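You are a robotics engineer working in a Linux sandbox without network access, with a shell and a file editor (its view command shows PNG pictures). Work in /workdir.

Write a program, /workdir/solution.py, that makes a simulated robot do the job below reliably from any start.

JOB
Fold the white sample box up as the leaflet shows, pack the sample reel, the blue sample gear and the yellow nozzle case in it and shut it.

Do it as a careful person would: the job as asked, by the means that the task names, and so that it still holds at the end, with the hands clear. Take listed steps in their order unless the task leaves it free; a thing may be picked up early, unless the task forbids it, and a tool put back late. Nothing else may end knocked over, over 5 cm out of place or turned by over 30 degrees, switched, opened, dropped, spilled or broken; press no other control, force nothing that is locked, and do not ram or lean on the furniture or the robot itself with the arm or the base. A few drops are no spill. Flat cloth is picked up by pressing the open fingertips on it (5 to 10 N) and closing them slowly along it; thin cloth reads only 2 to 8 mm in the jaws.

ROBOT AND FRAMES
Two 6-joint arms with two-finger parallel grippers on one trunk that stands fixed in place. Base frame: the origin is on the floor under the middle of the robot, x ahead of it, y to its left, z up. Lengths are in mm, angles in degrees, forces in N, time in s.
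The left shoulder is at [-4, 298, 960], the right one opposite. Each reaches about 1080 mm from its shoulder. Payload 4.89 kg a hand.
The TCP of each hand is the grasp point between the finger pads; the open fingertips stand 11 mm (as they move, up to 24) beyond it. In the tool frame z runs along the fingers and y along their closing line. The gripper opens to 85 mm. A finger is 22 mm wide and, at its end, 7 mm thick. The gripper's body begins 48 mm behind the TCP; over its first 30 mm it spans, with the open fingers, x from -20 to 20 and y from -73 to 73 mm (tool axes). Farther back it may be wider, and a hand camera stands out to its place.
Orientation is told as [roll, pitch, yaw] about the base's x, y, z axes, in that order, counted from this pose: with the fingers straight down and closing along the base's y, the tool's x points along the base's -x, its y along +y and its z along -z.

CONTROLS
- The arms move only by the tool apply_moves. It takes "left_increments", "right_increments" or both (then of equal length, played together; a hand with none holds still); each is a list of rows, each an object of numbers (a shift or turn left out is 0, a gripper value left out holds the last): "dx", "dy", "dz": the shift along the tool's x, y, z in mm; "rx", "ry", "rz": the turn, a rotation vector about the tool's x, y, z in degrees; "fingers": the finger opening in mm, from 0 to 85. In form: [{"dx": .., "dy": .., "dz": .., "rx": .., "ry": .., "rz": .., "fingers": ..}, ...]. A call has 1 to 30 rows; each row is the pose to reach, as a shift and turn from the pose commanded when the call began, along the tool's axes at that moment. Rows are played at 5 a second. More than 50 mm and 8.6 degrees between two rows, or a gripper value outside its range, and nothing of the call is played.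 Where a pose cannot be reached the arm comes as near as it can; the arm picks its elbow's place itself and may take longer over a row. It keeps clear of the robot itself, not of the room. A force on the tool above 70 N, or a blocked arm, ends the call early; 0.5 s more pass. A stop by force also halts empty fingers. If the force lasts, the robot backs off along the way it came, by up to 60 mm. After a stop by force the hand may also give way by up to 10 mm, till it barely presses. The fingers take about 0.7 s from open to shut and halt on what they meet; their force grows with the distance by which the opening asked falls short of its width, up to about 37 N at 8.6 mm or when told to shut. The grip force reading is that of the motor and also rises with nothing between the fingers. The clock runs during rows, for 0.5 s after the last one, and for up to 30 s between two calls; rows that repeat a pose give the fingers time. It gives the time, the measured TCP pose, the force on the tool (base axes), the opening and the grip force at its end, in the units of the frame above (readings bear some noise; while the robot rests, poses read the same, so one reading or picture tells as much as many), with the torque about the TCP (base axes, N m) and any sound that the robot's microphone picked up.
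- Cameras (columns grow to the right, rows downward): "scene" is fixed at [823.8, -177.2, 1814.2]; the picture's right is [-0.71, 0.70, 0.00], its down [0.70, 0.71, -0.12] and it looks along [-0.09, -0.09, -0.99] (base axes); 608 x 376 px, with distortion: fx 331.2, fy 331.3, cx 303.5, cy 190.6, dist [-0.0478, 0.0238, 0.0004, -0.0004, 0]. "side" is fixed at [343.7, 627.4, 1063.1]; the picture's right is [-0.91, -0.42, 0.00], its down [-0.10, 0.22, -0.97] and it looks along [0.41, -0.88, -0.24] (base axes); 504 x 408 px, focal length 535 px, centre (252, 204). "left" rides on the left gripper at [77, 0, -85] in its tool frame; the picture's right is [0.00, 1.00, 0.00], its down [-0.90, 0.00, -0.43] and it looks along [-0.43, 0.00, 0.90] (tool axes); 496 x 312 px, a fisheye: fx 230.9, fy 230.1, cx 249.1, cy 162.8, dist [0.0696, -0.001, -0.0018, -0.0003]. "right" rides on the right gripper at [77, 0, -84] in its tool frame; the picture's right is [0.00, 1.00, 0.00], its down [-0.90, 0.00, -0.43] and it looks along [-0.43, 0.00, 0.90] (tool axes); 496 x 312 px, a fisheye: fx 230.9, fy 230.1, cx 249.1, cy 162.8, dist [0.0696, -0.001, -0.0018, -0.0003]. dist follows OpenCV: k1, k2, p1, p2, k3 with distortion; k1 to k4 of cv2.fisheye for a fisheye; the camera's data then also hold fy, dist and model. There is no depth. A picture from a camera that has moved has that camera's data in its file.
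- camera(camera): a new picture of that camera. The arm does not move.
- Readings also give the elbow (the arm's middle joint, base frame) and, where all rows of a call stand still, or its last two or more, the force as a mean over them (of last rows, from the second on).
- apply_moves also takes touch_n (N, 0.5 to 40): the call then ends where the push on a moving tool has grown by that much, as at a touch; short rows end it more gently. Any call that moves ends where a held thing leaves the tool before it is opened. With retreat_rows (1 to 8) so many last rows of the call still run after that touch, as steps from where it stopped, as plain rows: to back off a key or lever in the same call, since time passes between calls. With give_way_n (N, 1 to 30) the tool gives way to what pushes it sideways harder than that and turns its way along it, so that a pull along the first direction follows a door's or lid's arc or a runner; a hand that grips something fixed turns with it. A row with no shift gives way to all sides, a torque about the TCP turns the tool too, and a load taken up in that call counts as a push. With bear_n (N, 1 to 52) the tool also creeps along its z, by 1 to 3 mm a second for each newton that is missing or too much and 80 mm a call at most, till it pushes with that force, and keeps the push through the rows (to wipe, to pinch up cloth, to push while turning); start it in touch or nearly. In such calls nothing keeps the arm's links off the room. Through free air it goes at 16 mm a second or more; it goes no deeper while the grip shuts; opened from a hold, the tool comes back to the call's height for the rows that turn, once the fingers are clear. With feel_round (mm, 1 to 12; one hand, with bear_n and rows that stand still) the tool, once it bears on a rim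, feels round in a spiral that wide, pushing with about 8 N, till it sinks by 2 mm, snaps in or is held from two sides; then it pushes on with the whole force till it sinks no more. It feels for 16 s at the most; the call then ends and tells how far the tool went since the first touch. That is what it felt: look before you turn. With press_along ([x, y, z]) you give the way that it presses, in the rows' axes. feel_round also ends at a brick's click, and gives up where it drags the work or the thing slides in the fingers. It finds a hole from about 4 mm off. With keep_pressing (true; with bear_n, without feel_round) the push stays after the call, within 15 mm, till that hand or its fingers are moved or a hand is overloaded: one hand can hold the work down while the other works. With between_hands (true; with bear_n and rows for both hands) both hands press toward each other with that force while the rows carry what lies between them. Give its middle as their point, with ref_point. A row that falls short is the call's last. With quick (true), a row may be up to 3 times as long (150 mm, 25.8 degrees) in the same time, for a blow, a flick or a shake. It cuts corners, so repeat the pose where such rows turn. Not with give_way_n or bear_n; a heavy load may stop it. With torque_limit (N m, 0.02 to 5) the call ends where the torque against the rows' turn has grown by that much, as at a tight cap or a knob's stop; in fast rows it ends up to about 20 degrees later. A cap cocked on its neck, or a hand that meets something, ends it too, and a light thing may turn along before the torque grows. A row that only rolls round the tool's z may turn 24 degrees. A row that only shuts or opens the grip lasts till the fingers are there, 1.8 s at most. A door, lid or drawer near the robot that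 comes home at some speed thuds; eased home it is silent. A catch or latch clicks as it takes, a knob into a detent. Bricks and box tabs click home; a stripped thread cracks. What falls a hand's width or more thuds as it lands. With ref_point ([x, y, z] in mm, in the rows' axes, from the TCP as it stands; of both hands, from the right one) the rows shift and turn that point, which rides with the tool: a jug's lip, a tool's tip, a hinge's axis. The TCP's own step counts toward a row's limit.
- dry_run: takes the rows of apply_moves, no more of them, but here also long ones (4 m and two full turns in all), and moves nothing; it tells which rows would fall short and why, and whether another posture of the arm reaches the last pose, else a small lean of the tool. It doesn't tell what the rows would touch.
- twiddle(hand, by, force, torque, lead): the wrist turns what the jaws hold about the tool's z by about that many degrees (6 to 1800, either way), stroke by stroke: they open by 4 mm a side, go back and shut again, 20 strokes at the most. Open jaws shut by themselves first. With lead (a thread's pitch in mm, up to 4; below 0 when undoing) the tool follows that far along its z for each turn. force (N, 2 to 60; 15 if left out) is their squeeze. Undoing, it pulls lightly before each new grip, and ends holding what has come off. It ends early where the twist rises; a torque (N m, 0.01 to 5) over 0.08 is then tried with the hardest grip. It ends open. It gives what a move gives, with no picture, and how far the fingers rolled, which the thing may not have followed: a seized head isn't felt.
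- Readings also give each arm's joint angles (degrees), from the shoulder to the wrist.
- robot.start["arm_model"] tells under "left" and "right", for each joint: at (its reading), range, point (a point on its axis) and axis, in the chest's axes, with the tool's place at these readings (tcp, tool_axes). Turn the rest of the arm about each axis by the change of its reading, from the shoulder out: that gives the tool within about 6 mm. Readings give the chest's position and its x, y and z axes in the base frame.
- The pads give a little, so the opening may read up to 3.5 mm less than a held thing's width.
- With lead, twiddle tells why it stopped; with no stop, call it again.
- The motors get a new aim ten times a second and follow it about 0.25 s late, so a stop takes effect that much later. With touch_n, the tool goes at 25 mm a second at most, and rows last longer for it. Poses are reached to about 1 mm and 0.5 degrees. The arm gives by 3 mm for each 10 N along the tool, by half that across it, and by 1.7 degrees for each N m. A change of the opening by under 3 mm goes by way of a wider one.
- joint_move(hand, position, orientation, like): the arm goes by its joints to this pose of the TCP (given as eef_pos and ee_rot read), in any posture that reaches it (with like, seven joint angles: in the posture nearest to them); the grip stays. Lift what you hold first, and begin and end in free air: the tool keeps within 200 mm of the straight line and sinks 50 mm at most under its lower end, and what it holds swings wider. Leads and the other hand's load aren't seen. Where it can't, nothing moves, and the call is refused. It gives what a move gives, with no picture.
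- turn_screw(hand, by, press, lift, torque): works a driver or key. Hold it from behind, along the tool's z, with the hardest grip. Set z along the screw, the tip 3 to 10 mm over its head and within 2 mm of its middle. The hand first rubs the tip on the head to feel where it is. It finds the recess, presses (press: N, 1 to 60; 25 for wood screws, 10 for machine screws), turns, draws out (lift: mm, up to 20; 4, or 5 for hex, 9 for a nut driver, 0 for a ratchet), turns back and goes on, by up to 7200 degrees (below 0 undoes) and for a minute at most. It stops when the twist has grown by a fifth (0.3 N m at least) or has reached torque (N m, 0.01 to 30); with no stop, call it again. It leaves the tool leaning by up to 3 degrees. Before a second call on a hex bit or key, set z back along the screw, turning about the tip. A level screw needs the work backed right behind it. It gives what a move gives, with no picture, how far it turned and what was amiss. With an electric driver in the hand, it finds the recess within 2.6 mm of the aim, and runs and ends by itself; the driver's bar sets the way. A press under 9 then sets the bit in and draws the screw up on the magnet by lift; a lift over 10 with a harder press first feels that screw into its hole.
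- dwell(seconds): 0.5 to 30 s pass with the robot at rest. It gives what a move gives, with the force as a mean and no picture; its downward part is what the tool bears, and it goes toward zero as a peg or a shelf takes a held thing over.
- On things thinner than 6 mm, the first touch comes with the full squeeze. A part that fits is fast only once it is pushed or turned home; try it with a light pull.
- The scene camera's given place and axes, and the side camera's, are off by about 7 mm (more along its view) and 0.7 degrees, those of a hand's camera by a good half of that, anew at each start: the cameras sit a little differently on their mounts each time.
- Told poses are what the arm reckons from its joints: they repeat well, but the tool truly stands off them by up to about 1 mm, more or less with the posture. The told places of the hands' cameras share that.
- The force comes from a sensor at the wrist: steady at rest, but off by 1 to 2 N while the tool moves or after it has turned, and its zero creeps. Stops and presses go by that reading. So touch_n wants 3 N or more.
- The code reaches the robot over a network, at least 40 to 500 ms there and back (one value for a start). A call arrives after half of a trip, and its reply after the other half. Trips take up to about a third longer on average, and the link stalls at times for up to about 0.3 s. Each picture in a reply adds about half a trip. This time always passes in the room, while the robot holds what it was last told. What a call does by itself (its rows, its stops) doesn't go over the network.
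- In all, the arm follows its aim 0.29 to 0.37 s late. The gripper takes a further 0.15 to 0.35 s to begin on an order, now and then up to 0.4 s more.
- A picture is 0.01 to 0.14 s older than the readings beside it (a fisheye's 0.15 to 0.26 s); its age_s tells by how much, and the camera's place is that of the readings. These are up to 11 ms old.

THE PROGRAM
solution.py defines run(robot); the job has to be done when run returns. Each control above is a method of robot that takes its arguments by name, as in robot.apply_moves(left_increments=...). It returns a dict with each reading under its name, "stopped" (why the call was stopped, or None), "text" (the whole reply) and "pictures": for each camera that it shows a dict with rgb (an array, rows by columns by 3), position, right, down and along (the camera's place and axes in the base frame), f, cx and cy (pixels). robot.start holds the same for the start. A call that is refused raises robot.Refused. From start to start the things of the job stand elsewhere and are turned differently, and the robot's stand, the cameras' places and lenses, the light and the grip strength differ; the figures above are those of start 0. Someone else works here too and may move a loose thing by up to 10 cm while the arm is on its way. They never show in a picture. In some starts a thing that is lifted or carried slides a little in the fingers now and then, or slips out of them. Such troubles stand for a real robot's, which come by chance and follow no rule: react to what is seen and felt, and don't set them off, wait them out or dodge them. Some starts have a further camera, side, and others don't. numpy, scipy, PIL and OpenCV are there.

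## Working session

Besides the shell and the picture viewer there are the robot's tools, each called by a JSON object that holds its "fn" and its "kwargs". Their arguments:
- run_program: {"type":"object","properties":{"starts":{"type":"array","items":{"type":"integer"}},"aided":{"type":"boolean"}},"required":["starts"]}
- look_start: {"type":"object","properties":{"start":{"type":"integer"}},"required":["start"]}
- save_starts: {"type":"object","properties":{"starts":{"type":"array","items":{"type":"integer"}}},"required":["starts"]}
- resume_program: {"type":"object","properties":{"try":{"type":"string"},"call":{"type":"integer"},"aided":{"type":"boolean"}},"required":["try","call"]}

Start 0 reads:
time: 0.0
left_eef_pos: [625.6, -25.9, 993.8]
left_ee_rot: [0.0, 0.0, 0.0]
left_force: [0.0, 0.0, 0.0]
left_moment: [0.0, 0.0, 0.0]
left_width: 85.3
left_grasp_force: 0.0
left_joint angles: [27.5, 31.9, 0.0, 70.5, 102.5, 90.0, 27.6]
left_elbow: [256.0, 310.0, 1320.8]
right_eef_pos: [553.0, -569.4, 1011.2]
right_ee_rot: [0.0, 0.0, 0.0]
right_force: [0.0, 0.0, 0.0]
right_moment: [0.0, 0.0, 0.0]
right_width: 85.3
right_grasp_force: 0.1
right_joint angles: [-32.0, 3.7, 0.0, 105.8, 109.5, 90.0, -32.0]
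right_elbow: [86.9, -429.1, 1384.0]
chest position: [0.0, -0.1, 960.1]
chest axes: [[1.0, 0.0004, 0.0], [-0.0004, 1.0, 0.0], [0.0, 0.0, 1.0]]
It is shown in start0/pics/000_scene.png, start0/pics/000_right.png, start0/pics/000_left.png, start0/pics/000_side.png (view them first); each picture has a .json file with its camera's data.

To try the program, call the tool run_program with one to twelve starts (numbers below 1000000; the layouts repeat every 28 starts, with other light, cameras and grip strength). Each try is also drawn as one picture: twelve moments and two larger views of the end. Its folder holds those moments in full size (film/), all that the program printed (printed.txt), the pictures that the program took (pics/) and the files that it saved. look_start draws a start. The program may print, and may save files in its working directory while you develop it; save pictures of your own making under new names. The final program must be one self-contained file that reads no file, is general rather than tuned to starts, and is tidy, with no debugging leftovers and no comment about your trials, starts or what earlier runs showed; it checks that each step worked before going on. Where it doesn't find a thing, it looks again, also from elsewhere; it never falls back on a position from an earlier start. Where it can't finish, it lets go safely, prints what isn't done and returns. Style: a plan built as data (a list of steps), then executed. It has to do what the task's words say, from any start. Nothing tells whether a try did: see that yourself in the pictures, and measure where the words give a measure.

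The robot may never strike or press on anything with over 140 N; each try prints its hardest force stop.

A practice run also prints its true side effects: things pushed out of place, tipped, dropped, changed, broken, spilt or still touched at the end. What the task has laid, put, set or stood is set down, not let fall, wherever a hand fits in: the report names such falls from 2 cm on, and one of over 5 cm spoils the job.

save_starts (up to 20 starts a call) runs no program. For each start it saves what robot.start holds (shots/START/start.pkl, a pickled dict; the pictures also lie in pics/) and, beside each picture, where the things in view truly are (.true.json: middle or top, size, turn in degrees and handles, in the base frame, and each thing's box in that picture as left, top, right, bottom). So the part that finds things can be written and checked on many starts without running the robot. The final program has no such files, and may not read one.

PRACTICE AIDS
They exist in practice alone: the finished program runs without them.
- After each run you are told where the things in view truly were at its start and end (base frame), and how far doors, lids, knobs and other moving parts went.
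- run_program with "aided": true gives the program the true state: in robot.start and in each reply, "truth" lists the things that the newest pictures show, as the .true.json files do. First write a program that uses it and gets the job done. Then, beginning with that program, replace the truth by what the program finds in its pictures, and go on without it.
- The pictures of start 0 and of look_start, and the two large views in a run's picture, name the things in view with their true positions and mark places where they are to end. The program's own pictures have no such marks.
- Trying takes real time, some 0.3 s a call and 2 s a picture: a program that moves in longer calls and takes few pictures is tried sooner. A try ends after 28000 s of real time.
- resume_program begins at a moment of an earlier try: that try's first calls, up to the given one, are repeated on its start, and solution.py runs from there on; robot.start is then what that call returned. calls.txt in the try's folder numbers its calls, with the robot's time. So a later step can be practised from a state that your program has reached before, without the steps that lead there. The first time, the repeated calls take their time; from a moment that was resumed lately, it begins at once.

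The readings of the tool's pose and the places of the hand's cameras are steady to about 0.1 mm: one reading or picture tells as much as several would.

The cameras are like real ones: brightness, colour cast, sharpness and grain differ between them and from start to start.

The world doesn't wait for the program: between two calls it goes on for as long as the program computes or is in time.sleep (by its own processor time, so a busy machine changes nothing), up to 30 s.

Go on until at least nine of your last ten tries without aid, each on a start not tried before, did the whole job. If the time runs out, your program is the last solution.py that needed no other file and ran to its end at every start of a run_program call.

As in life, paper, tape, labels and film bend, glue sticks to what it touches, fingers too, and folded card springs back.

```bash
cd /workdir; ls -laR . | head -50; cat start0/pics/*.json; nproc; free -g; python3 -c "import numpy, scipy, cv2, PIL; print(numpy.__version__, scipy.__version__, cv2.__version__, PIL.__version__)"; python3 --version; pip list 2>/dev/null
```

```text
.:
total 16
drwxr-xr-x  4 agent agent 4096 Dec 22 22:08 .
drwxr-xr-x 22 root  root  4096 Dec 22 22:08 ..
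drwxr-xr-x  2 agent agent 4096 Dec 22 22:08 pics
drwxr-xr-x  3 agent agent 4096 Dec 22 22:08 start0

./pics:
total 8
drwxr-xr-x 2 agent agent 4096 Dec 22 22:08 .
drwxr-xr-x 4 agent agent 4096 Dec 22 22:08 ..

./start0:
total 12
drwxr-xr-x 3 agent agent 4096 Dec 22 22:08 .
drwxr-xr-x 4 agent agent 4096 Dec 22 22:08 ..
drwxr-xr-x 2 agent agent 4096 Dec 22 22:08 pics

./start0/pics:
total 1104
drwxr-xr-x 2 agent agent   4096 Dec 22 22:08 .
drwxr-xr-x 3 agent agent   4096 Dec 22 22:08 ..
-rw-r--r-- 1 agent agent    272 Jan  1  1970 000_left.json
-rw-r--r-- 1 agent agent 235740 Jan  1  1970 000_left.png
-rw-r--r-- 1 agent agent    273 Jan  1  1970 000_right.json
-rw-r--r-- 1 agent agent 205671 Jan  1  1970 000_right.png
-rw-r--r-- 1 agent agent    275 Jan  1  1970 000_scene.json
-rw-r--r-- 1 agent agent 360726 Jan  1  1970 000_scene.png
-rw-r--r-- 1 agent agent    196 Jan  1  1970 000_side.json
-rw-r--r-- 1 agent agent 292991 Jan  1  1970 000_side.png
{"position": [548.1, -26.2, 1078.4], "right": [-0.0014, 1.0, -0.0026], "down": [0.9027, 0.0024, 0.4302], "along": [0.4302, -0.0017, -0.9027], "f": 230.9, "cx": 249.1, "cy": 162.8, "fy": 230.1, "dist": [0.0696, -0.001, -0.0018, -0.0003], "model": "fisheye", "age_s": 0.234}{"position": [476.1, -569.1, 1095.5], "right": [-0.0017, 1.0, -0.0018], "down": [0.9026, 0.0022, 0.4306], "along": [0.4306, -0.0009, -0.9026], "f": 230.9, "cx": 249.1, "cy": 162.8, "fy": 230.1, "dist": [0.0696, -0.001, -0.0018, -0.0003], "model": "fisheye", "age_s": 0.201}{"position": [823.8, -177.2, 1814.2], "right": [-0.7121, 0.7021, 0.0], "down": [0.6967, 0.7066, -0.1239], "along": [-0.087, -0.0882, -0.9923], "f": 331.2, "cx": 303.5, "cy": 190.6, "fy": 331.3, "dist": [-0.0478, 0.0238, 0.0004, -0.0004, 0], "model": "radial", "age_s": 0.055}{"position": [343.7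, 627.4, 1063.1], "right": [-0.907, -0.4212, 0.0], "down": [-0.1009, 0.2172, -0.9709], "along": [0.4089, -0.8806, -0.2395], "f": 534.6, "cx": 252.0, "cy": 204.0, "age_s": 0.063}2
               total        used        free      shared  buff/cache   available
Mem:               3           0           3           0           0           3
Swap:              0           0           0
2.3.5 1.16.1 4.12.0 12.3.0
Python 3.13.15
```

View /workdir/start0/pics/000_scene.png

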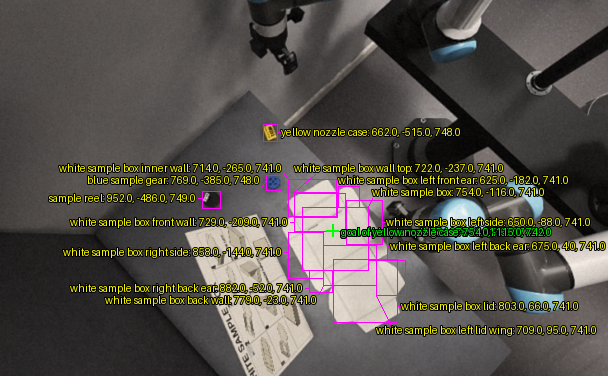

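View /workdir/start0/pics/000_right.png

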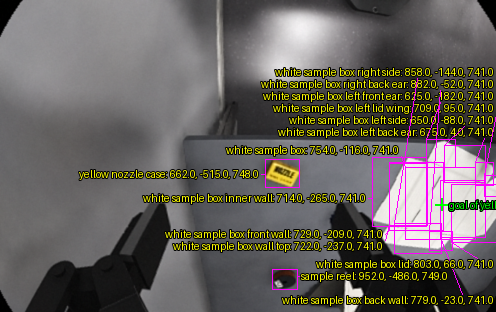

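View /workdir/start0/pics/000_left.png

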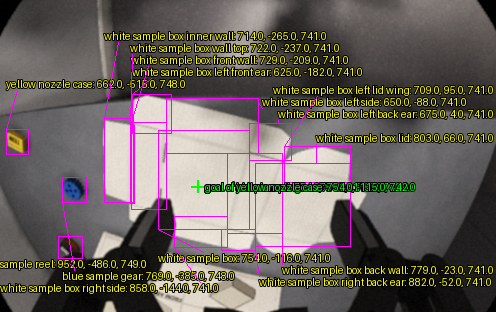

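View /workdir/start0/pics/000_side.png

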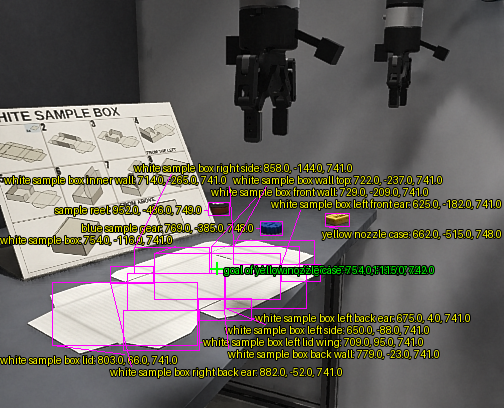

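{"fn": "save_starts", "kwargs": {"starts": [0,1,2,3,4,5,6,7,8,9,10,11,12,13]}}

```text
shots/0: start.pkl, pics/000_scene.true.json, pics/000_right.true.json, pics/000_left.true.json, pics/000_side.true.json
shots/1: start.pkl, pics/000_scene.true.json, pics/000_right.true.json, pics/000_left.true.json, pics/000_side.true.json
shots/2: start.pkl, pics/000_scene.true.json, pics/000_right.true.json, pics/000_left.true.json, pics/000_side.true.json
shots/3: start.pkl, pics/000_scene.true.json, pics/000_right.true.json, pics/000_left.true.json, pics/000_side.true.json
shots/4: start.pkl, pics/000_scene.true.json, pics/000_right.true.json, pics/000_left.true.json, pics/000_side.true.json
shots/5: start.pkl, pics/000_scene.true.json, pics/000_right.true.json, pics/000_left.true.json, pics/000_side.true.json
shots/6: start.pkl, pics/000_scene.true.json, pics/000_right.true.json, pics/000_left.true.json, pics/000_side.true.json
shots/7: start.pkl, pics/000_scene.true.json, pics/000_right.true.json, pics/000_left.true.json, pics/000_side.true.json
shots/8: start.pkl, pics/000_scene.true.json, pics/000_right.true.json, pics/000_left.true.json, pics/000_side.true.json
shots/9: start.pkl, pics/000_scene.true.json, pics/000_right.true.json, pics/000_left.true.json, pics/000_side.true.json
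shots/10: start.pkl, pics/000_scene.true.json, pics/000_right.true.json, pics/000_left.true.json, pics/000_side.true.json
shots/11: start.pkl, pics/000_scene.true.json, pics/000_right.true.json, pics/000_left.true.json, pics/000_side.true.json
shots/12: start.pkl, pics/000_scene.true.json, pics/000_right.true.json, pics/000_left.true.json, pics/000_side.true.json
shots/13: start.pkl, pics/000_scene.true.json, pics/000_right.true.json, pics/000_left.true.json, pics/000_side.true.json
```

{"fn": "save_starts", "kwargs": {"starts": [14,15,16,17,18,19,20,21,22,23,24,25,26,27]}}

```text
shots/14: start.pkl, pics/000_scene.true.json, pics/000_right.true.json, pics/000_left.true.json, pics/000_side.true.json
shots/15: start.pkl, pics/000_scene.true.json, pics/000_right.true.json, pics/000_left.true.json, pics/000_side.true.json
shots/16: start.pkl, pics/000_scene.true.json, pics/000_right.true.json, pics/000_left.true.json, pics/000_side.true.json
shots/17: start.pkl, pics/000_scene.true.json, pics/000_right.true.json, pics/000_left.true.json, pics/000_side.true.json
shots/18: start.pkl, pics/000_scene.true.json, pics/000_right.true.json, pics/000_left.true.json, pics/000_side.true.json
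shots/19: start.pkl, pics/000_scene.true.json, pics/000_right.true.json, pics/000_left.true.json, pics/000_side.true.json
shots/20: start.pkl, pics/000_scene.true.json, pics/000_right.true.json, pics/000_left.true.json, pics/000_side.true.json
shots/21: start.pkl, pics/000_scene.true.json, pics/000_right.true.json, pics/000_left.true.json, pics/000_side.true.json
shots/22: start.pkl, pics/000_scene.true.json, pics/000_right.true.json, pics/000_left.true.json, pics/000_side.true.json
shots/23: start.pkl, pics/000_scene.true.json, pics/000_right.true.json, pics/000_left.true.json, pics/000_side.true.json
shots/24: start.pkl, pics/000_scene.true.json, pics/000_right.true.json, pics/000_left.true.json, pics/000_side.true.json
shots/25: start.pkl, pics/000_scene.true.json, pics/000_right.true.json, pics/000_left.true.json, pics/000_side.true.json
shots/26: start.pkl, pics/000_scene.true.json, pics/000_right.true.json, pics/000_left.true.json, pics/000_side.true.json
shots/27: start.pkl, pics/000_scene.true.json, pics/000_right.true.json, pics/000_left.true.json, pics/000_side.true.json
```

```bash
cd /workdir; ls -R shots/0; python3 -c "
import json
for t in json.load(open('shots/0/pics/000_scene.true.json')) if isinstance(json.load(open('shots/0/pics/000_scene.true.json')),list) else [json.load(open('shots/0/pics/000_scene.true.json'))]: print(t)
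import pickle
s=pickle.load(open('shots/0/start.pkl','rb'))
for k,v in s.items():
    if k!='pictures': print(k,repr(v))
for k,v in s['pictures'].items(): print(k,{a:(b if a!='rgb' else b.shape) for a,b in v.items()})
"
```

```text
shots/0:
pics
start.pkl

shots/0/pics:
000_left.json
000_left.png
000_left.true.json
000_right.json
000_right.png
000_right.true.json
000_scene.json
000_scene.png
000_scene.true.json
000_side.json
000_side.png
000_side.true.json
{'time_s': 0.0, 'things': [{'name': 'white sample box', 'centre': [754.0, -116.0, 741.0], 'size': [162.0, 139.0, 2.0], 'yaw': -15.0, 'tilt': 0, 'foot_top_z': [740.0, 742.0], 'box': [302, 207, 368, 270]}, {'name': 'sample reel', 'centre': [952.0, -486.0, 749.0], 'size': [54.0, 54.0, 18.0], 'yaw': 25.0, 'tilt': 0, 'foot_top_z': [740.0, 758.0], 'box': [202, 191, 220, 208]}, {'name': 'white sample box inside', 'top': [754.0, -115.0, 742.0], 'size': [136.0, 106.0], 'yaw': -15.0}, {'name': 'blue sample gear', 'centre': [769.0, -385.0, 748.0], 'size': [48.0, 48.0, 16.0], 'yaw': 1.0, 'tilt': 0, 'foot_top_z': [740.0, 756.0], 'box': [266, 175, 281, 190]}, {'name': 'yellow nozzle case', 'centre': [662.0, -515.0, 748.0], 'size': [50.0, 32.0, 17.0], 'yaw': 68.0, 'tilt': 0, 'foot_top_z': [740.0, 757.0], 'box': [263, 124, 277, 141]}, {'name': 'white sample box left back ear', 'centre': [675.0, 4.0, 741.0], 'handles': [[691.0, 22.0, 741.0]], 'moves': 'turns', 'axis': [0.97, -0.26, 0.0], 'pivot': [667.0, -23.0, 741.0], 'now': 0.0, 'shut_open': [90.0, 0.0], 'box': [368, 236, 387, 260]}, {'name': 'white sample box left side', 'centre': [650.0, -88.0, 741.0], 'moves': 'turns', 'axis': [0.26, 0.97, 0.0], 'pivot': [676.0, -95.0, 741.0], 'now': -0.0, 'shut_open': [90.0, 0.0], 'box': [346, 200, 382, 244]}, {'name': 'white sample box left lid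 wing', 'centre': [709.0, 95.0, 741.0], 'handles': [[696.0, 112.0, 741.0]], 'moves': 'turns', 'axis': [0.26, 0.97, 0.0], 'pivot': [728.0, 86.0, 741.0], 'now': 0.0, 'shut_open': [90.0, 0.0], 'box': [376, 260, 405, 295]}, {'name': 'white sample box back wall', 'centre': [779.0, -23.0, 741.0], 'moves': 'turns', 'axis': [0.97, -0.26, 0.0], 'pivot': [772.0, -49.0, 741.0], 'now': -0.0, 'shut_open': [90.0, 0.0], 'box': [323, 245, 376, 285]}, {'name': 'white sample box left front ear', 'centre': [625.0, -182.0, 741.0], 'handles': [[630.0, -206.0, 741.0]], 'moves': 'turns', 'axis': [-0.97, 0.26, 0.0], 'pivot': [632.0, -153.0, 741.0], 'now': -0.0, 'shut_open': [90.0, 0.0], 'box': [338, 186, 359, 207]}, {'name': 'white sample box lid', 'centre': [803.0, 66.0, 741.0], 'moves': 'turns', 'axis': [0.97, -0.26, 0.0], 'pivot': [786.0, 2.0, 741.0], 'now': 0.0, 'shut_open': [90.0, 0.0], 'box': [333, 259, 397, 322]}, {'name': 'white sample box front wall', 'centre': [729.0, -209.0, 741.0], 'moves': 'turns', 'axis': [-0.97, 0.26, 0.0], 'pivot': [736.0, -184.0, 741.0], 'now': -0.0, 'shut_open': [90.0, 0.0], 'box': [294, 193, 345, 231]}, {'name': 'white sample box wall top', 'centre': [722.0, -237.0, 741.0], 'moves': 'turns', 'axis': [-0.97, 0.26, 0.0], 'pivot': [722.0, -235.0, 741.0], 'now': -0.0, 'shut_open': [90.0, 0.0], 'box': [294, 192, 337, 217]}, {'name': 'white sample box inner wall', 'centre': [714.0, -265.0, 741.0], 'handles': [[709.0, -282.0, 741.0]], 'moves': 'turns', 'axis': [-0.97, 0.26, 0.0], 'pivot': [721.0, -239.0, 741.0], 'now': -0.0, 'shut_open': [90.0, 0.0], 'box': [288, 179, 336, 216]}, {'name': 'white sample box right back ear', 'centre': [882.0, -52.0, 741.0], 'handles': [[884.0, -30.0, 741.0]], 'moves': 'turns', 'axis': [0.97, -0.26, 0.0], 'pivot': [876.0, -79.0, 741.0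], 'now': 0.0, 'shut_open': [90.0, 0.0], 'box': [309, 270, 332, 292]}, {'name': 'white sample box right side', 'centre': [858.0, -144.0, 741.0], 'moves': 'turns', 'axis': [-0.26, -0.97, 0.0], 'pivot': [832.0, -137.0, 741.0], 'now': -0.0, 'shut_open': [90.0, 0.0], 'box': [288, 232, 323, 278]}]}
stopped None
text 'time: 0.0\nleft_eef_pos: [625.6, -25.9, 993.8]\nleft_ee_rot: [0.0, 0.0, 0.0]\nleft_force: [0.0, 0.0, 0.0]\nleft_moment: [0.0, 0.0, 0.0]\nleft_width: 85.3\nleft_grasp_force: 0.0\nleft_joint angles: [27.5, 31.9, 0.0, 70.5, 102.5, 90.0, 27.6]\nleft_elbow: [256.0, 310.0, 1320.8]\nright_eef_pos: [553.0, -569.4, 1011.2]\nright_ee_rot: [0.0, 0.0, 0.0]\nright_force: [0.0, 0.0, 0.0]\nright_moment: [0.0, 0.0, 0.0]\nright_width: 85.3\nright_grasp_force: 0.1\nright_joint angles: [-32.0, 3.7, 0.0, 105.8, 109.5, 90.0, -32.0]\nright_elbow: [86.9, -429.1, 1384.0]\nchest position: [0.0, -0.1, 960.1]\nchest axes: [[1.0, 0.0004, 0.0], [-0.0004, 1.0, 0.0], [0.0, 0.0, 1.0]]'
time 0.0
left_eef_pos [625.6, -25.9, 993.8]
left_ee_rot [0.0, 0.0, 0.0]
left_force [0.0, 0.0, 0.0]
left_moment [0.0, 0.0, 0.0]
left_width 85.3
left_grasp_force 0.0
left_joint angles [27.5, 31.9, 0.0, 70.5, 102.5, 90.0, 27.6]
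left_elbow [256.0, 310.0, 1320.8]
right_eef_pos [553.0, -569.4, 1011.2]
right_ee_rot [0.0, 0.0, 0.0]
right_force [0.0, 0.0, 0.0]
right_moment [0.0, 0.0, 0.0]
right_width 85.3
right_grasp_force 0.1
right_joint angles [-32.0, 3.7, 0.0, 105.8, 109.5, 90.0, -32.0]
right_elbow [86.9, -429.1, 1384.0]
chest position [0.0, -0.1, 960.1]
chest axes [[1.0, 0.0004, 0.0], [-0.0004, 1.0, 0.0], [0.0, 0.0, 1.0]]
arm_model {'left': {'at': [27.54, 31.94, 0.0, 70.54, 102.51, 89.98, 27.56], 'range': [[-170.0, 170.0], [-95.0, 112.0], [0.0, 0.0], [2.0, 164.0], [-66.0, 273.0], [-170.0, 170.0], [-175.0, 175.0]], 'point': [[60.0, 420.0, 0.0], [-3.8, 297.6, 0.0], [-3.8, 297.6, 0.0], [256.1, 309.8, 360.6], [595.5, 132.9, 275.9], [536.8, 20.3, 275.9], [625.5, -26.0, 176.0]], 'axis': [[0.0, 0.0, -1.0], [0.4624, 0.8867, 0.0], [0.0, 0.0, 0.0], [0.4624, 0.8867, 0.0], [-0.4624, -0.8867, 0.0], [0.8867, -0.4624, 0.0004], [-0.0002, 0.0005, 1.0]], 'slides': [False, False, False, False, False, False, False], 'tcp': [625.5, -26.1, 33.9], 'tool_axes': [[-1.0, -0.0003, -0.0002], [-0.0003, 1.0, -0.0005], [0.0002, -0.0005, -1.0]]}, 'right': {'at': [-31.98, 3.73, 0.0, 105.78, 109.55, 89.99, -32.01], 'range': [[-170.0, 170.0], [-95.0, 112.0], [0.0, 0.0], [2.0, 164.0], [-66.0, 273.0], [-170.0, 170.0], [-175.0, 175.0]], 'point': [[60.0, -420.0, 0.0], [133.1, -302.9, 0.0], [133.1, -302.9, 0.0], [87.2, -428.7, 424.1], [400.6, -624.4, 293.1], [467.8, -516.7, 293.1], [552.7, -569.7, 193.2]], 'axis': [[0.0, 0.0, 1.0], [0.5296, 0.8482, 0.0], [0.0, 0.0, 0.0], [0.5296, 0.8482, 0.0], [-0.5296, -0.8482, 0.0], [-0.8482, 0.5296, -0.0005], [0.0005, -0.0002, -1.0]], 'slides': [False, False, False, False, False, False, False], 'tcp': [552.8, -569.7, 51.1], 'tool_axes': [[-1.0, -0.0005, -0.0005], [-0.0005, 1.0, -0.0002], [0.0005, -0.0002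, -1.0]]}}
scene {'position': array([ 823.8, -177.2, 1814.2]), 'right': array([-0.7121,  0.7021,  0.    ]), 'down': array([ 0.6967,  0.7066, -0.1239]), 'along': array([-0.087 , -0.0882, -0.9923]), 'f': 331.2, 'cx': 303.5, 'cy': 190.6, 'fy': 331.3, 'dist': array([-0.0478,  0.0238,  0.0004, -0.0004,  0.    ]), 'model': 'radial', 'age_s': 0.055, 'rgb': (376, 608, 3)}
right {'position': array([ 476.1, -569.1, 1095.5]), 'right': array([-0.0017,  1.    , -0.0018]), 'down': array([0.9026, 0.0022, 0.4306]), 'along': array([ 4.306e-01, -9.000e-04, -9.026e-01]), 'f': 230.9, 'cx': 249.1, 'cy': 162.8, 'fy': 230.1, 'dist': array([ 0.0696, -0.001 , -0.0018, -0.0003]), 'model': 'fisheye', 'age_s': 0.201, 'rgb': (312, 496, 3)}
left {'position': array([ 548.1,  -26.2, 1078.4]), 'right': array([-0.0014,  1.    , -0.0026]), 'down': array([0.9027, 0.0024, 0.4302]), 'along': array([ 0.4302, -0.0017, -0.9027]), 'f': 230.9, 'cx': 249.1, 'cy': 162.8, 'fy': 230.1, 'dist': array([ 0.0696, -0.001 , -0.0018, -0.0003]), 'model': 'fisheye', 'age_s': 0.234, 'rgb': (312, 496, 3)}
side {'position': array([ 343.7,  627.4, 1063.1]), 'right': array([-0.907 , -0.4212,  0.    ]), 'down': array([-0.1009,  0.2172, -0.9709]), 'along': array([ 0.4089, -0.8806, -0.2395]), 'f': 534.6, 'cx': 252.0, 'cy': 204.0, 'age_s': 0.063, 'rgb': (408, 504, 3)}
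```

```bash
cd /workdir; mkdir -p v; cat > mont.py <<'E'
import sys,cv2,numpy as np
def mont(files,out,cols,scale=1.0,labels=None):
    ims=[cv2.imread(f) if isinstance(f,str) else f for f in files]
    ims=[cv2.resize(i,None,fx=scale,fy=scale,interpolation=cv2.INTER_CUBIC if scale>1 else cv2.INTER_AREA) for i in ims]
    h=max(i.shape[0] for i in ims);w=max(i.shape[1] for i in ims)
    rows=(len(ims)+cols-1)//cols
    M=np.zeros((rows*h,cols*w,3),np.uint8)
    for k,i in enumerate(ims):
        i=i.copy()
        lab=labels[k] if labels else (files[k][-26:] if isinstance(files[k],str) else str(k))
        cv2.putText(i,lab,(3,14),0,0.45,(0,255,255),1)
        M[k//cols*h:k//cols*h+i.shape[0],k%cols*w:k%cols*w+i.shape[1]]=i
    cv2.imwrite(out,M)
if __name__=='__main__':
    mont(sys.argv[4:],sys.argv[1],int(sys.argv[2]),float(sys.argv[3]))
E
python3 mont.py v/a.png 3 1 shots/{0,1,2,3,4,5,6,7,8,9,10,11}/pics/000_scene.png
python3 mont.py v/b.png 2 2 shots/0/pics/000_{side,left}.png shots/1/pics/000_{side,left}.png
python3 - <<'E'
import json,pickle
for i in range(28):
    s=pickle.load(open(f'shots/{i}/start.pkl','rb'))
    T={}
    for c in s['pictures']:
        for t in json.load(open(f'shots/{i}/pics/000_{c}.true.json'))['things']: T[t['name']]=t
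    b=T['white sample box']
    print(i,b['centre'],b['size'],b['yaw'],T['white sample box inside']['size'],[(n,t['centre'],t['size'],t['yaw']) for n,t in T.items() if 'white sample' not in n],len(T),s['chest position'])
print(list(T))
E
```

```text
0 [754.0, -116.0, 741.0] [162.0, 139.0, 2.0] -15.0 [136.0, 106.0] [('sample reel', [952.0, -486.0, 749.0], [54.0, 54.0, 18.0], 25.0), ('blue sample gear', [769.0, -385.0, 748.0], [48.0, 48.0, 16.0], 1.0), ('yellow nozzle case', [662.0, -515.0, 748.0], [50.0, 32.0, 17.0], 68.0)] 16 [0.0, -0.1, 960.1]
1 [617.0, -129.0, 741.0] [162.0, 139.0, 2.0] -1.0 [136.0, 106.0] [('sample reel', [731.0, -285.0, 749.0], [54.0, 54.0, 18.0], 51.0), ('blue sample gear', [712.0, -389.0, 748.0], [48.0, 48.0, 16.0], 128.0), ('yellow nozzle case', [574.0, -248.0, 750.0], [50.0, 32.0, 17.0], -42.0)] 16 [-0.0, 0.0, 960.0]
2 [767.0, -145.0, 741.0] [162.0, 139.0, 2.0] 14.0 [136.0, 106.0] [('sample reel', [628.0, -406.0, 749.0], [54.0, 54.0, 18.0], 54.0), ('blue sample gear', [758.0, -446.0, 748.0], [48.0, 48.0, 16.0], 117.0), ('yellow nozzle case', [930.0, -309.0, 748.0], [50.0, 32.0, 17.0], 179.0)] 16 [0.0, 0.2, 960.2]
3 [751.0, -21.0, 741.0] [162.0, 139.0, 2.0] 0.0 [136.0, 106.0] [('sample reel', [830.0, -321.0, 749.0], [54.0, 54.0, 18.0], 108.0), ('blue sample gear', [833.0, -453.0, 748.0], [48.0, 48.0, 16.0], -34.0), ('yellow nozzle case', [681.0, -349.0, 748.0], [50.0, 32.0, 17.0], 3.0)] 16 [0.1, 0.2, 959.8]
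4 [715.0, -31.0, 741.0] [162.0, 139.0, 2.0] 0.0 [136.0, 106.0] [('sample reel', [645.0, -273.0, 749.0], [54.0, 54.0, 18.0], 44.0), ('blue sample gear', [653.0, -363.0, 748.0], [48.0, 48.0, 16.0], -143.0), ('yellow nozzle case', [777.0, -313.0, 748.0], [50.0, 32.0, 17.0], -64.0)] 16 [-0.1, 0.2, 959.9]
5 [598.0, -60.0, 741.0] [162.0, 139.0, 2.0] -29.0 [136.0, 106.0] [('sample reel', [887.0, -350.0, 749.0], [54.0, 54.0, 18.0], 20.0), ('blue sample gear', [582.0, -373.0, 748.0], [48.0, 48.0, 16.0], -59.0), ('yellow nozzle case', [803.0, -314.0, 748.0], [50.0, 32.0, 17.0], 52.0)] 16 [0.0, -0.2, 960.0]
6 [657.0, -94.0, 741.0] [162.0, 139.0, 2.0] -17.0 [136.0, 106.0] [('sample reel', [835.0, -221.0, 749.0], [54.0, 54.0, 18.0], 43.0), ('blue sample gear', [707.0, -461.0, 748.0], [48.0, 48.0, 16.0], 139.0), ('yellow nozzle case', [595.0, -351.0, 748.0], [50.0, 32.0, 17.0], 80.0)] 16 [-0.0, 0.1, 960.0]
7 [638.0, -203.0, 741.0] [162.0, 139.0, 2.0] 5.0 [136.0, 106.0] [('sample reel', [776.0, -510.0, 749.0], [54.0, 54.0, 18.0], 31.0), ('blue sample gear', [680.0, -468.0, 748.0], [48.0, 48.0, 16.0], 139.0), ('yellow nozzle case', [569.0, -452.0, 748.0], [50.0, 32.0, 17.0], -85.0)] 16 [0.1, 0.0, 959.9]
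8 [622.0, 62.0, 741.0] [162.0, 139.0, 2.0] -163.0 [136.0, 106.0] [('sample reel', [577.0, -367.0, 749.0], [54.0, 54.0, 18.0], -25.0), ('blue sample gear', [733.0, -313.0, 748.0], [48.0, 48.0, 16.0], -6.0), ('yellow nozzle case', [805.0, -290.0, 748.0], [50.0, 32.0, 17.0], -121.0)] 16 [-0.0, 0.0, 959.9]
9 [731.0, -24.0, 741.0] [162.0, 139.0, 2.0] 38.0 [136.0, 106.0] [('sample reel', [808.0, -445.0, 749.0], [54.0, 54.0, 18.0], 159.0), ('blue sample gear', [757.0, -269.0, 748.0], [48.0, 48.0, 16.0], -147.0), ('yellow nozzle case', [722.0, -352.0, 748.0], [50.0, 32.0, 17.0], 175.0)] 16 [-0.0, 0.0, 960.1]
10 [529.0, -54.0, 741.0] [162.0, 139.0, 2.0] -26.0 [136.0, 106.0] [('sample reel', [465.0, -275.0, 749.0], [54.0, 54.0, 18.0], 99.0), ('blue sample gear', [697.0, -252.0, 748.0], [48.0, 48.0, 16.0], 129.0), ('yellow nozzle case', [592.0, -370.0, 748.0], [50.0, 32.0, 17.0], -80.0)] 16 [0.1, -0.0, 960.1]
11 [690.0, -83.0, 741.0] [162.0, 139.0, 2.0] 25.0 [136.0, 106.0] [('sample reel', [769.0, -286.0, 749.0], [54.0, 54.0, 18.0], -27.0), ('blue sample gear', [593.0, -385.0, 748.0], [48.0, 48.0, 16.0], 121.0), ('yellow nozzle case', [669.0, -333.0, 748.0], [50.0, 32.0, 17.0], 70.0)] 16 [0.1, -0.2, 960.3]
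12 [642.0, -18.0, 741.0] [162.0, 139.0, 2.0] 4.0 [136.0, 106.0] [('sample reel', [638.0, -388.0, 749.0], [54.0, 54.0, 18.0], 19.0), ('blue sample gear', [738.0, -288.0, 748.0], [48.0, 48.0, 16.0], -67.0), ('yellow nozzle case', [559.0, -415.0, 748.0], [50.0, 32.0, 17.0], 78.0)] 16 [-0.0, 0.1, 960.1]
13 [716.0, 22.0, 741.0] [162.0, 139.0, 2.0] -25.0 [136.0, 106.0] [('sample reel', [779.0, -300.0, 749.0], [54.0, 54.0, 18.0], -14.0), ('blue sample gear', [805.0, -451.0, 748.0], [48.0, 48.0, 16.0], -107.0), ('yellow nozzle case', [594.0, -267.0, 748.0], [50.0, 32.0, 17.0], -76.0)] 16 [-0.2, 0.1, 959.8]
14 [762.0, -26.0, 741.0] [162.0, 139.0, 2.0] -2.0 [136.0, 106.0] [('sample reel', [791.0, -405.0, 749.0], [54.0, 54.0, 18.0], 31.0), ('blue sample gear', [653.0, -257.0, 748.0], [48.0, 48.0, 16.0], 86.0), ('yellow nozzle case', [894.0, -229.0, 748.0], [50.0, 32.0, 17.0], 139.0)] 16 [-0.2, -0.1, 960.0]
15 [727.0, -42.0, 741.0] [162.0, 139.0, 2.0] -16.0 [136.0, 106.0] [('sample reel', [772.0, -371.0, 749.0], [54.0, 54.0, 18.0], -22.0), ('blue sample gear', [845.0, -455.0, 748.0], [48.0, 48.0, 16.0], -10.0), ('yellow nozzle case', [754.0, -490.0, 748.0], [50.0, 32.0, 17.0], 60.0)] 16 [0.0, 0.1, 959.9]
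16 [587.0, 29.0, 741.0] [162.0, 139.0, 2.0] -12.0 [136.0, 106.0] [('sample reel', [532.0, -205.0, 749.0], [54.0, 54.0, 18.0], 134.0), ('blue sample gear', [670.0, -217.0, 748.0], [48.0, 48.0, 16.0], -23.0), ('yellow nozzle case', [538.0, -295.0, 748.0], [50.0, 32.0, 17.0], 113.0)] 16 [-0.1, -0.0, 960.0]
17 [840.0, -56.0, 741.0] [162.0, 139.0, 2.0] 13.0 [136.0, 106.0] [('sample reel', [748.0, -330.0, 749.0], [54.0, 54.0, 18.0], -119.0), ('blue sample gear', [861.0, -301.0, 748.0], [48.0, 48.0, 16.0], 156.0), ('yellow nozzle case', [791.0, -517.0, 748.0], [50.0, 32.0, 17.0], -153.0)] 12 [-0.2, 0.0, 960.0]
18 [595.0, -104.0, 741.0] [162.0, 139.0, 2.0] 5.0 [136.0, 106.0] [('sample reel', [519.0, -365.0, 749.0], [54.0, 54.0, 18.0], -106.0), ('blue sample gear', [706.0, -430.0, 748.0], [48.0, 48.0, 16.0], -11.0), ('yellow nozzle case', [443.0, -364.0, 748.0], [50.0, 32.0, 17.0], -114.0), ('box leaflet', [856.0, -19.0, 873.0], [420.0, 193.0, 265.0], -92.0)] 16 [0.0, 0.0, 959.8]
19 [579.0, 38.0, 741.0] [162.0, 139.0, 2.0] 7.0 [136.0, 106.0] [('sample reel', [651.0, -262.0, 749.0], [54.0, 54.0, 18.0], 148.0), ('blue sample gear', [535.0, -208.0, 748.0], [48.0, 48.0, 16.0], 54.0), ('yellow nozzle case', [645.0, -388.0, 748.0], [50.0, 32.0, 17.0], 154.0)] 16 [-0.1, -0.1, 959.9]
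20 [751.0, -145.0, 741.0] [162.0, 139.0, 2.0] -39.0 [136.0, 106.0] [('sample reel', [948.0, -385.0, 749.0], [54.0, 54.0, 18.0], 8.0), ('blue sample gear', [853.0, -378.0, 748.0], [48.0, 48.0, 16.0], 173.0), ('yellow nozzle case', [773.0, -437.0, 748.0], [50.0, 32.0, 17.0], -34.0)] 16 [0.1, 0.3, 959.8]
21 [801.0, 49.0, 741.0] [162.0, 139.0, 2.0] 165.0 [136.0, 106.0] [('sample reel', [725.0, -369.0, 749.0], [54.0, 54.0, 18.0], -109.0), ('blue sample gear', [637.0, -309.0, 748.0], [48.0, 48.0, 16.0], -54.0), ('yellow nozzle case', [626.0, -403.0, 748.0], [50.0, 32.0, 17.0], -46.0)] 15 [-0.1, -0.1, 960.0]
22 [597.0, -5.0, 741.0] [162.0, 139.0, 2.0] -31.0 [136.0, 106.0] [('sample reel', [685.0, -415.0, 749.0], [54.0, 54.0, 18.0], -56.0), ('blue sample gear', [613.0, -248.0, 748.0], [48.0, 48.0, 16.0], 91.0), ('yellow nozzle case', [775.0, -181.0, 748.0], [50.0, 32.0, 17.0], 11.0)] 16 [0.1, -0.1, 959.9]
23 [676.0, -134.0, 741.0] [162.0, 139.0, 2.0] 18.0 [136.0, 106.0] [('sample reel', [598.0, -359.0, 749.0], [54.0, 54.0, 18.0], -122.0), ('blue sample gear', [439.0, -247.0, 748.0], [48.0, 48.0, 16.0], 81.0), ('yellow nozzle case', [530.0, -455.0, 748.0], [50.0, 32.0, 17.0], -135.0)] 16 [-0.1, 0.0, 960.1]
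24 [794.0, -13.0, 741.0] [162.0, 139.0, 2.0] -27.0 [136.0, 106.0] [('sample reel', [845.0, -372.0, 749.0], [54.0, 54.0, 18.0], -20.0), ('blue sample gear', [810.0, -244.0, 748.0], [48.0, 48.0, 16.0], 142.0), ('yellow nozzle case', [751.0, -412.0, 748.0], [50.0, 32.0, 17.0], 83.0)] 14 [0.1, -0.1, 960.1]
25 [565.0, -65.0, 741.0] [162.0, 139.0, 2.0] 1.0 [136.0, 106.0] [('sample reel', [756.0, -215.0, 749.0], [54.0, 54.0, 18.0], 164.0), ('blue sample gear', [714.0, -330.0, 748.0], [48.0, 48.0, 16.0], 165.0), ('yellow nozzle case', [643.0, -399.0, 748.0], [50.0, 32.0, 17.0], -61.0)] 16 [0.0, 0.3, 960.1]
26 [727.0, 52.0, 741.0] [162.0, 139.0, 2.0] 16.0 [136.0, 106.0] [('sample reel', [822.0, -246.0, 749.0], [54.0, 54.0, 18.0], 12.0), ('blue sample gear', [595.0, -231.0, 748.0], [48.0, 48.0, 16.0], 168.0), ('yellow nozzle case', [709.0, -267.0, 748.0], [50.0, 32.0, 17.0], -134.0)] 16 [0.1, -0.1, 959.9]
27 [725.0, -83.0, 741.0] [162.0, 139.0, 2.0] 4.0 [136.0, 106.0] [('sample reel', [993.0, -263.0, 749.0], [54.0, 54.0, 18.0], 63.0), ('blue sample gear', [847.0, -302.0, 748.0], [48.0, 48.0, 16.0], 148.0), ('yellow nozzle case', [621.0, -404.0, 748.0], [50.0, 32.0, 17.0], 83.0)] 16 [-0.2, -0.1, 959.9]
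['white sample box', 'sample reel', 'white sample box inside', 'blue sample gear', 'yellow nozzle case', 'white sample box left lid wing', 'white sample box lid', 'white sample box left back ear', 'white sample box back wall', 'white sample box lid flap', 'white sample box right lid wing', 'white sample box left side', 'white sample box right back ear', 'white sample box right side', 'white sample box left front ear', 'white sample box front wall']
```

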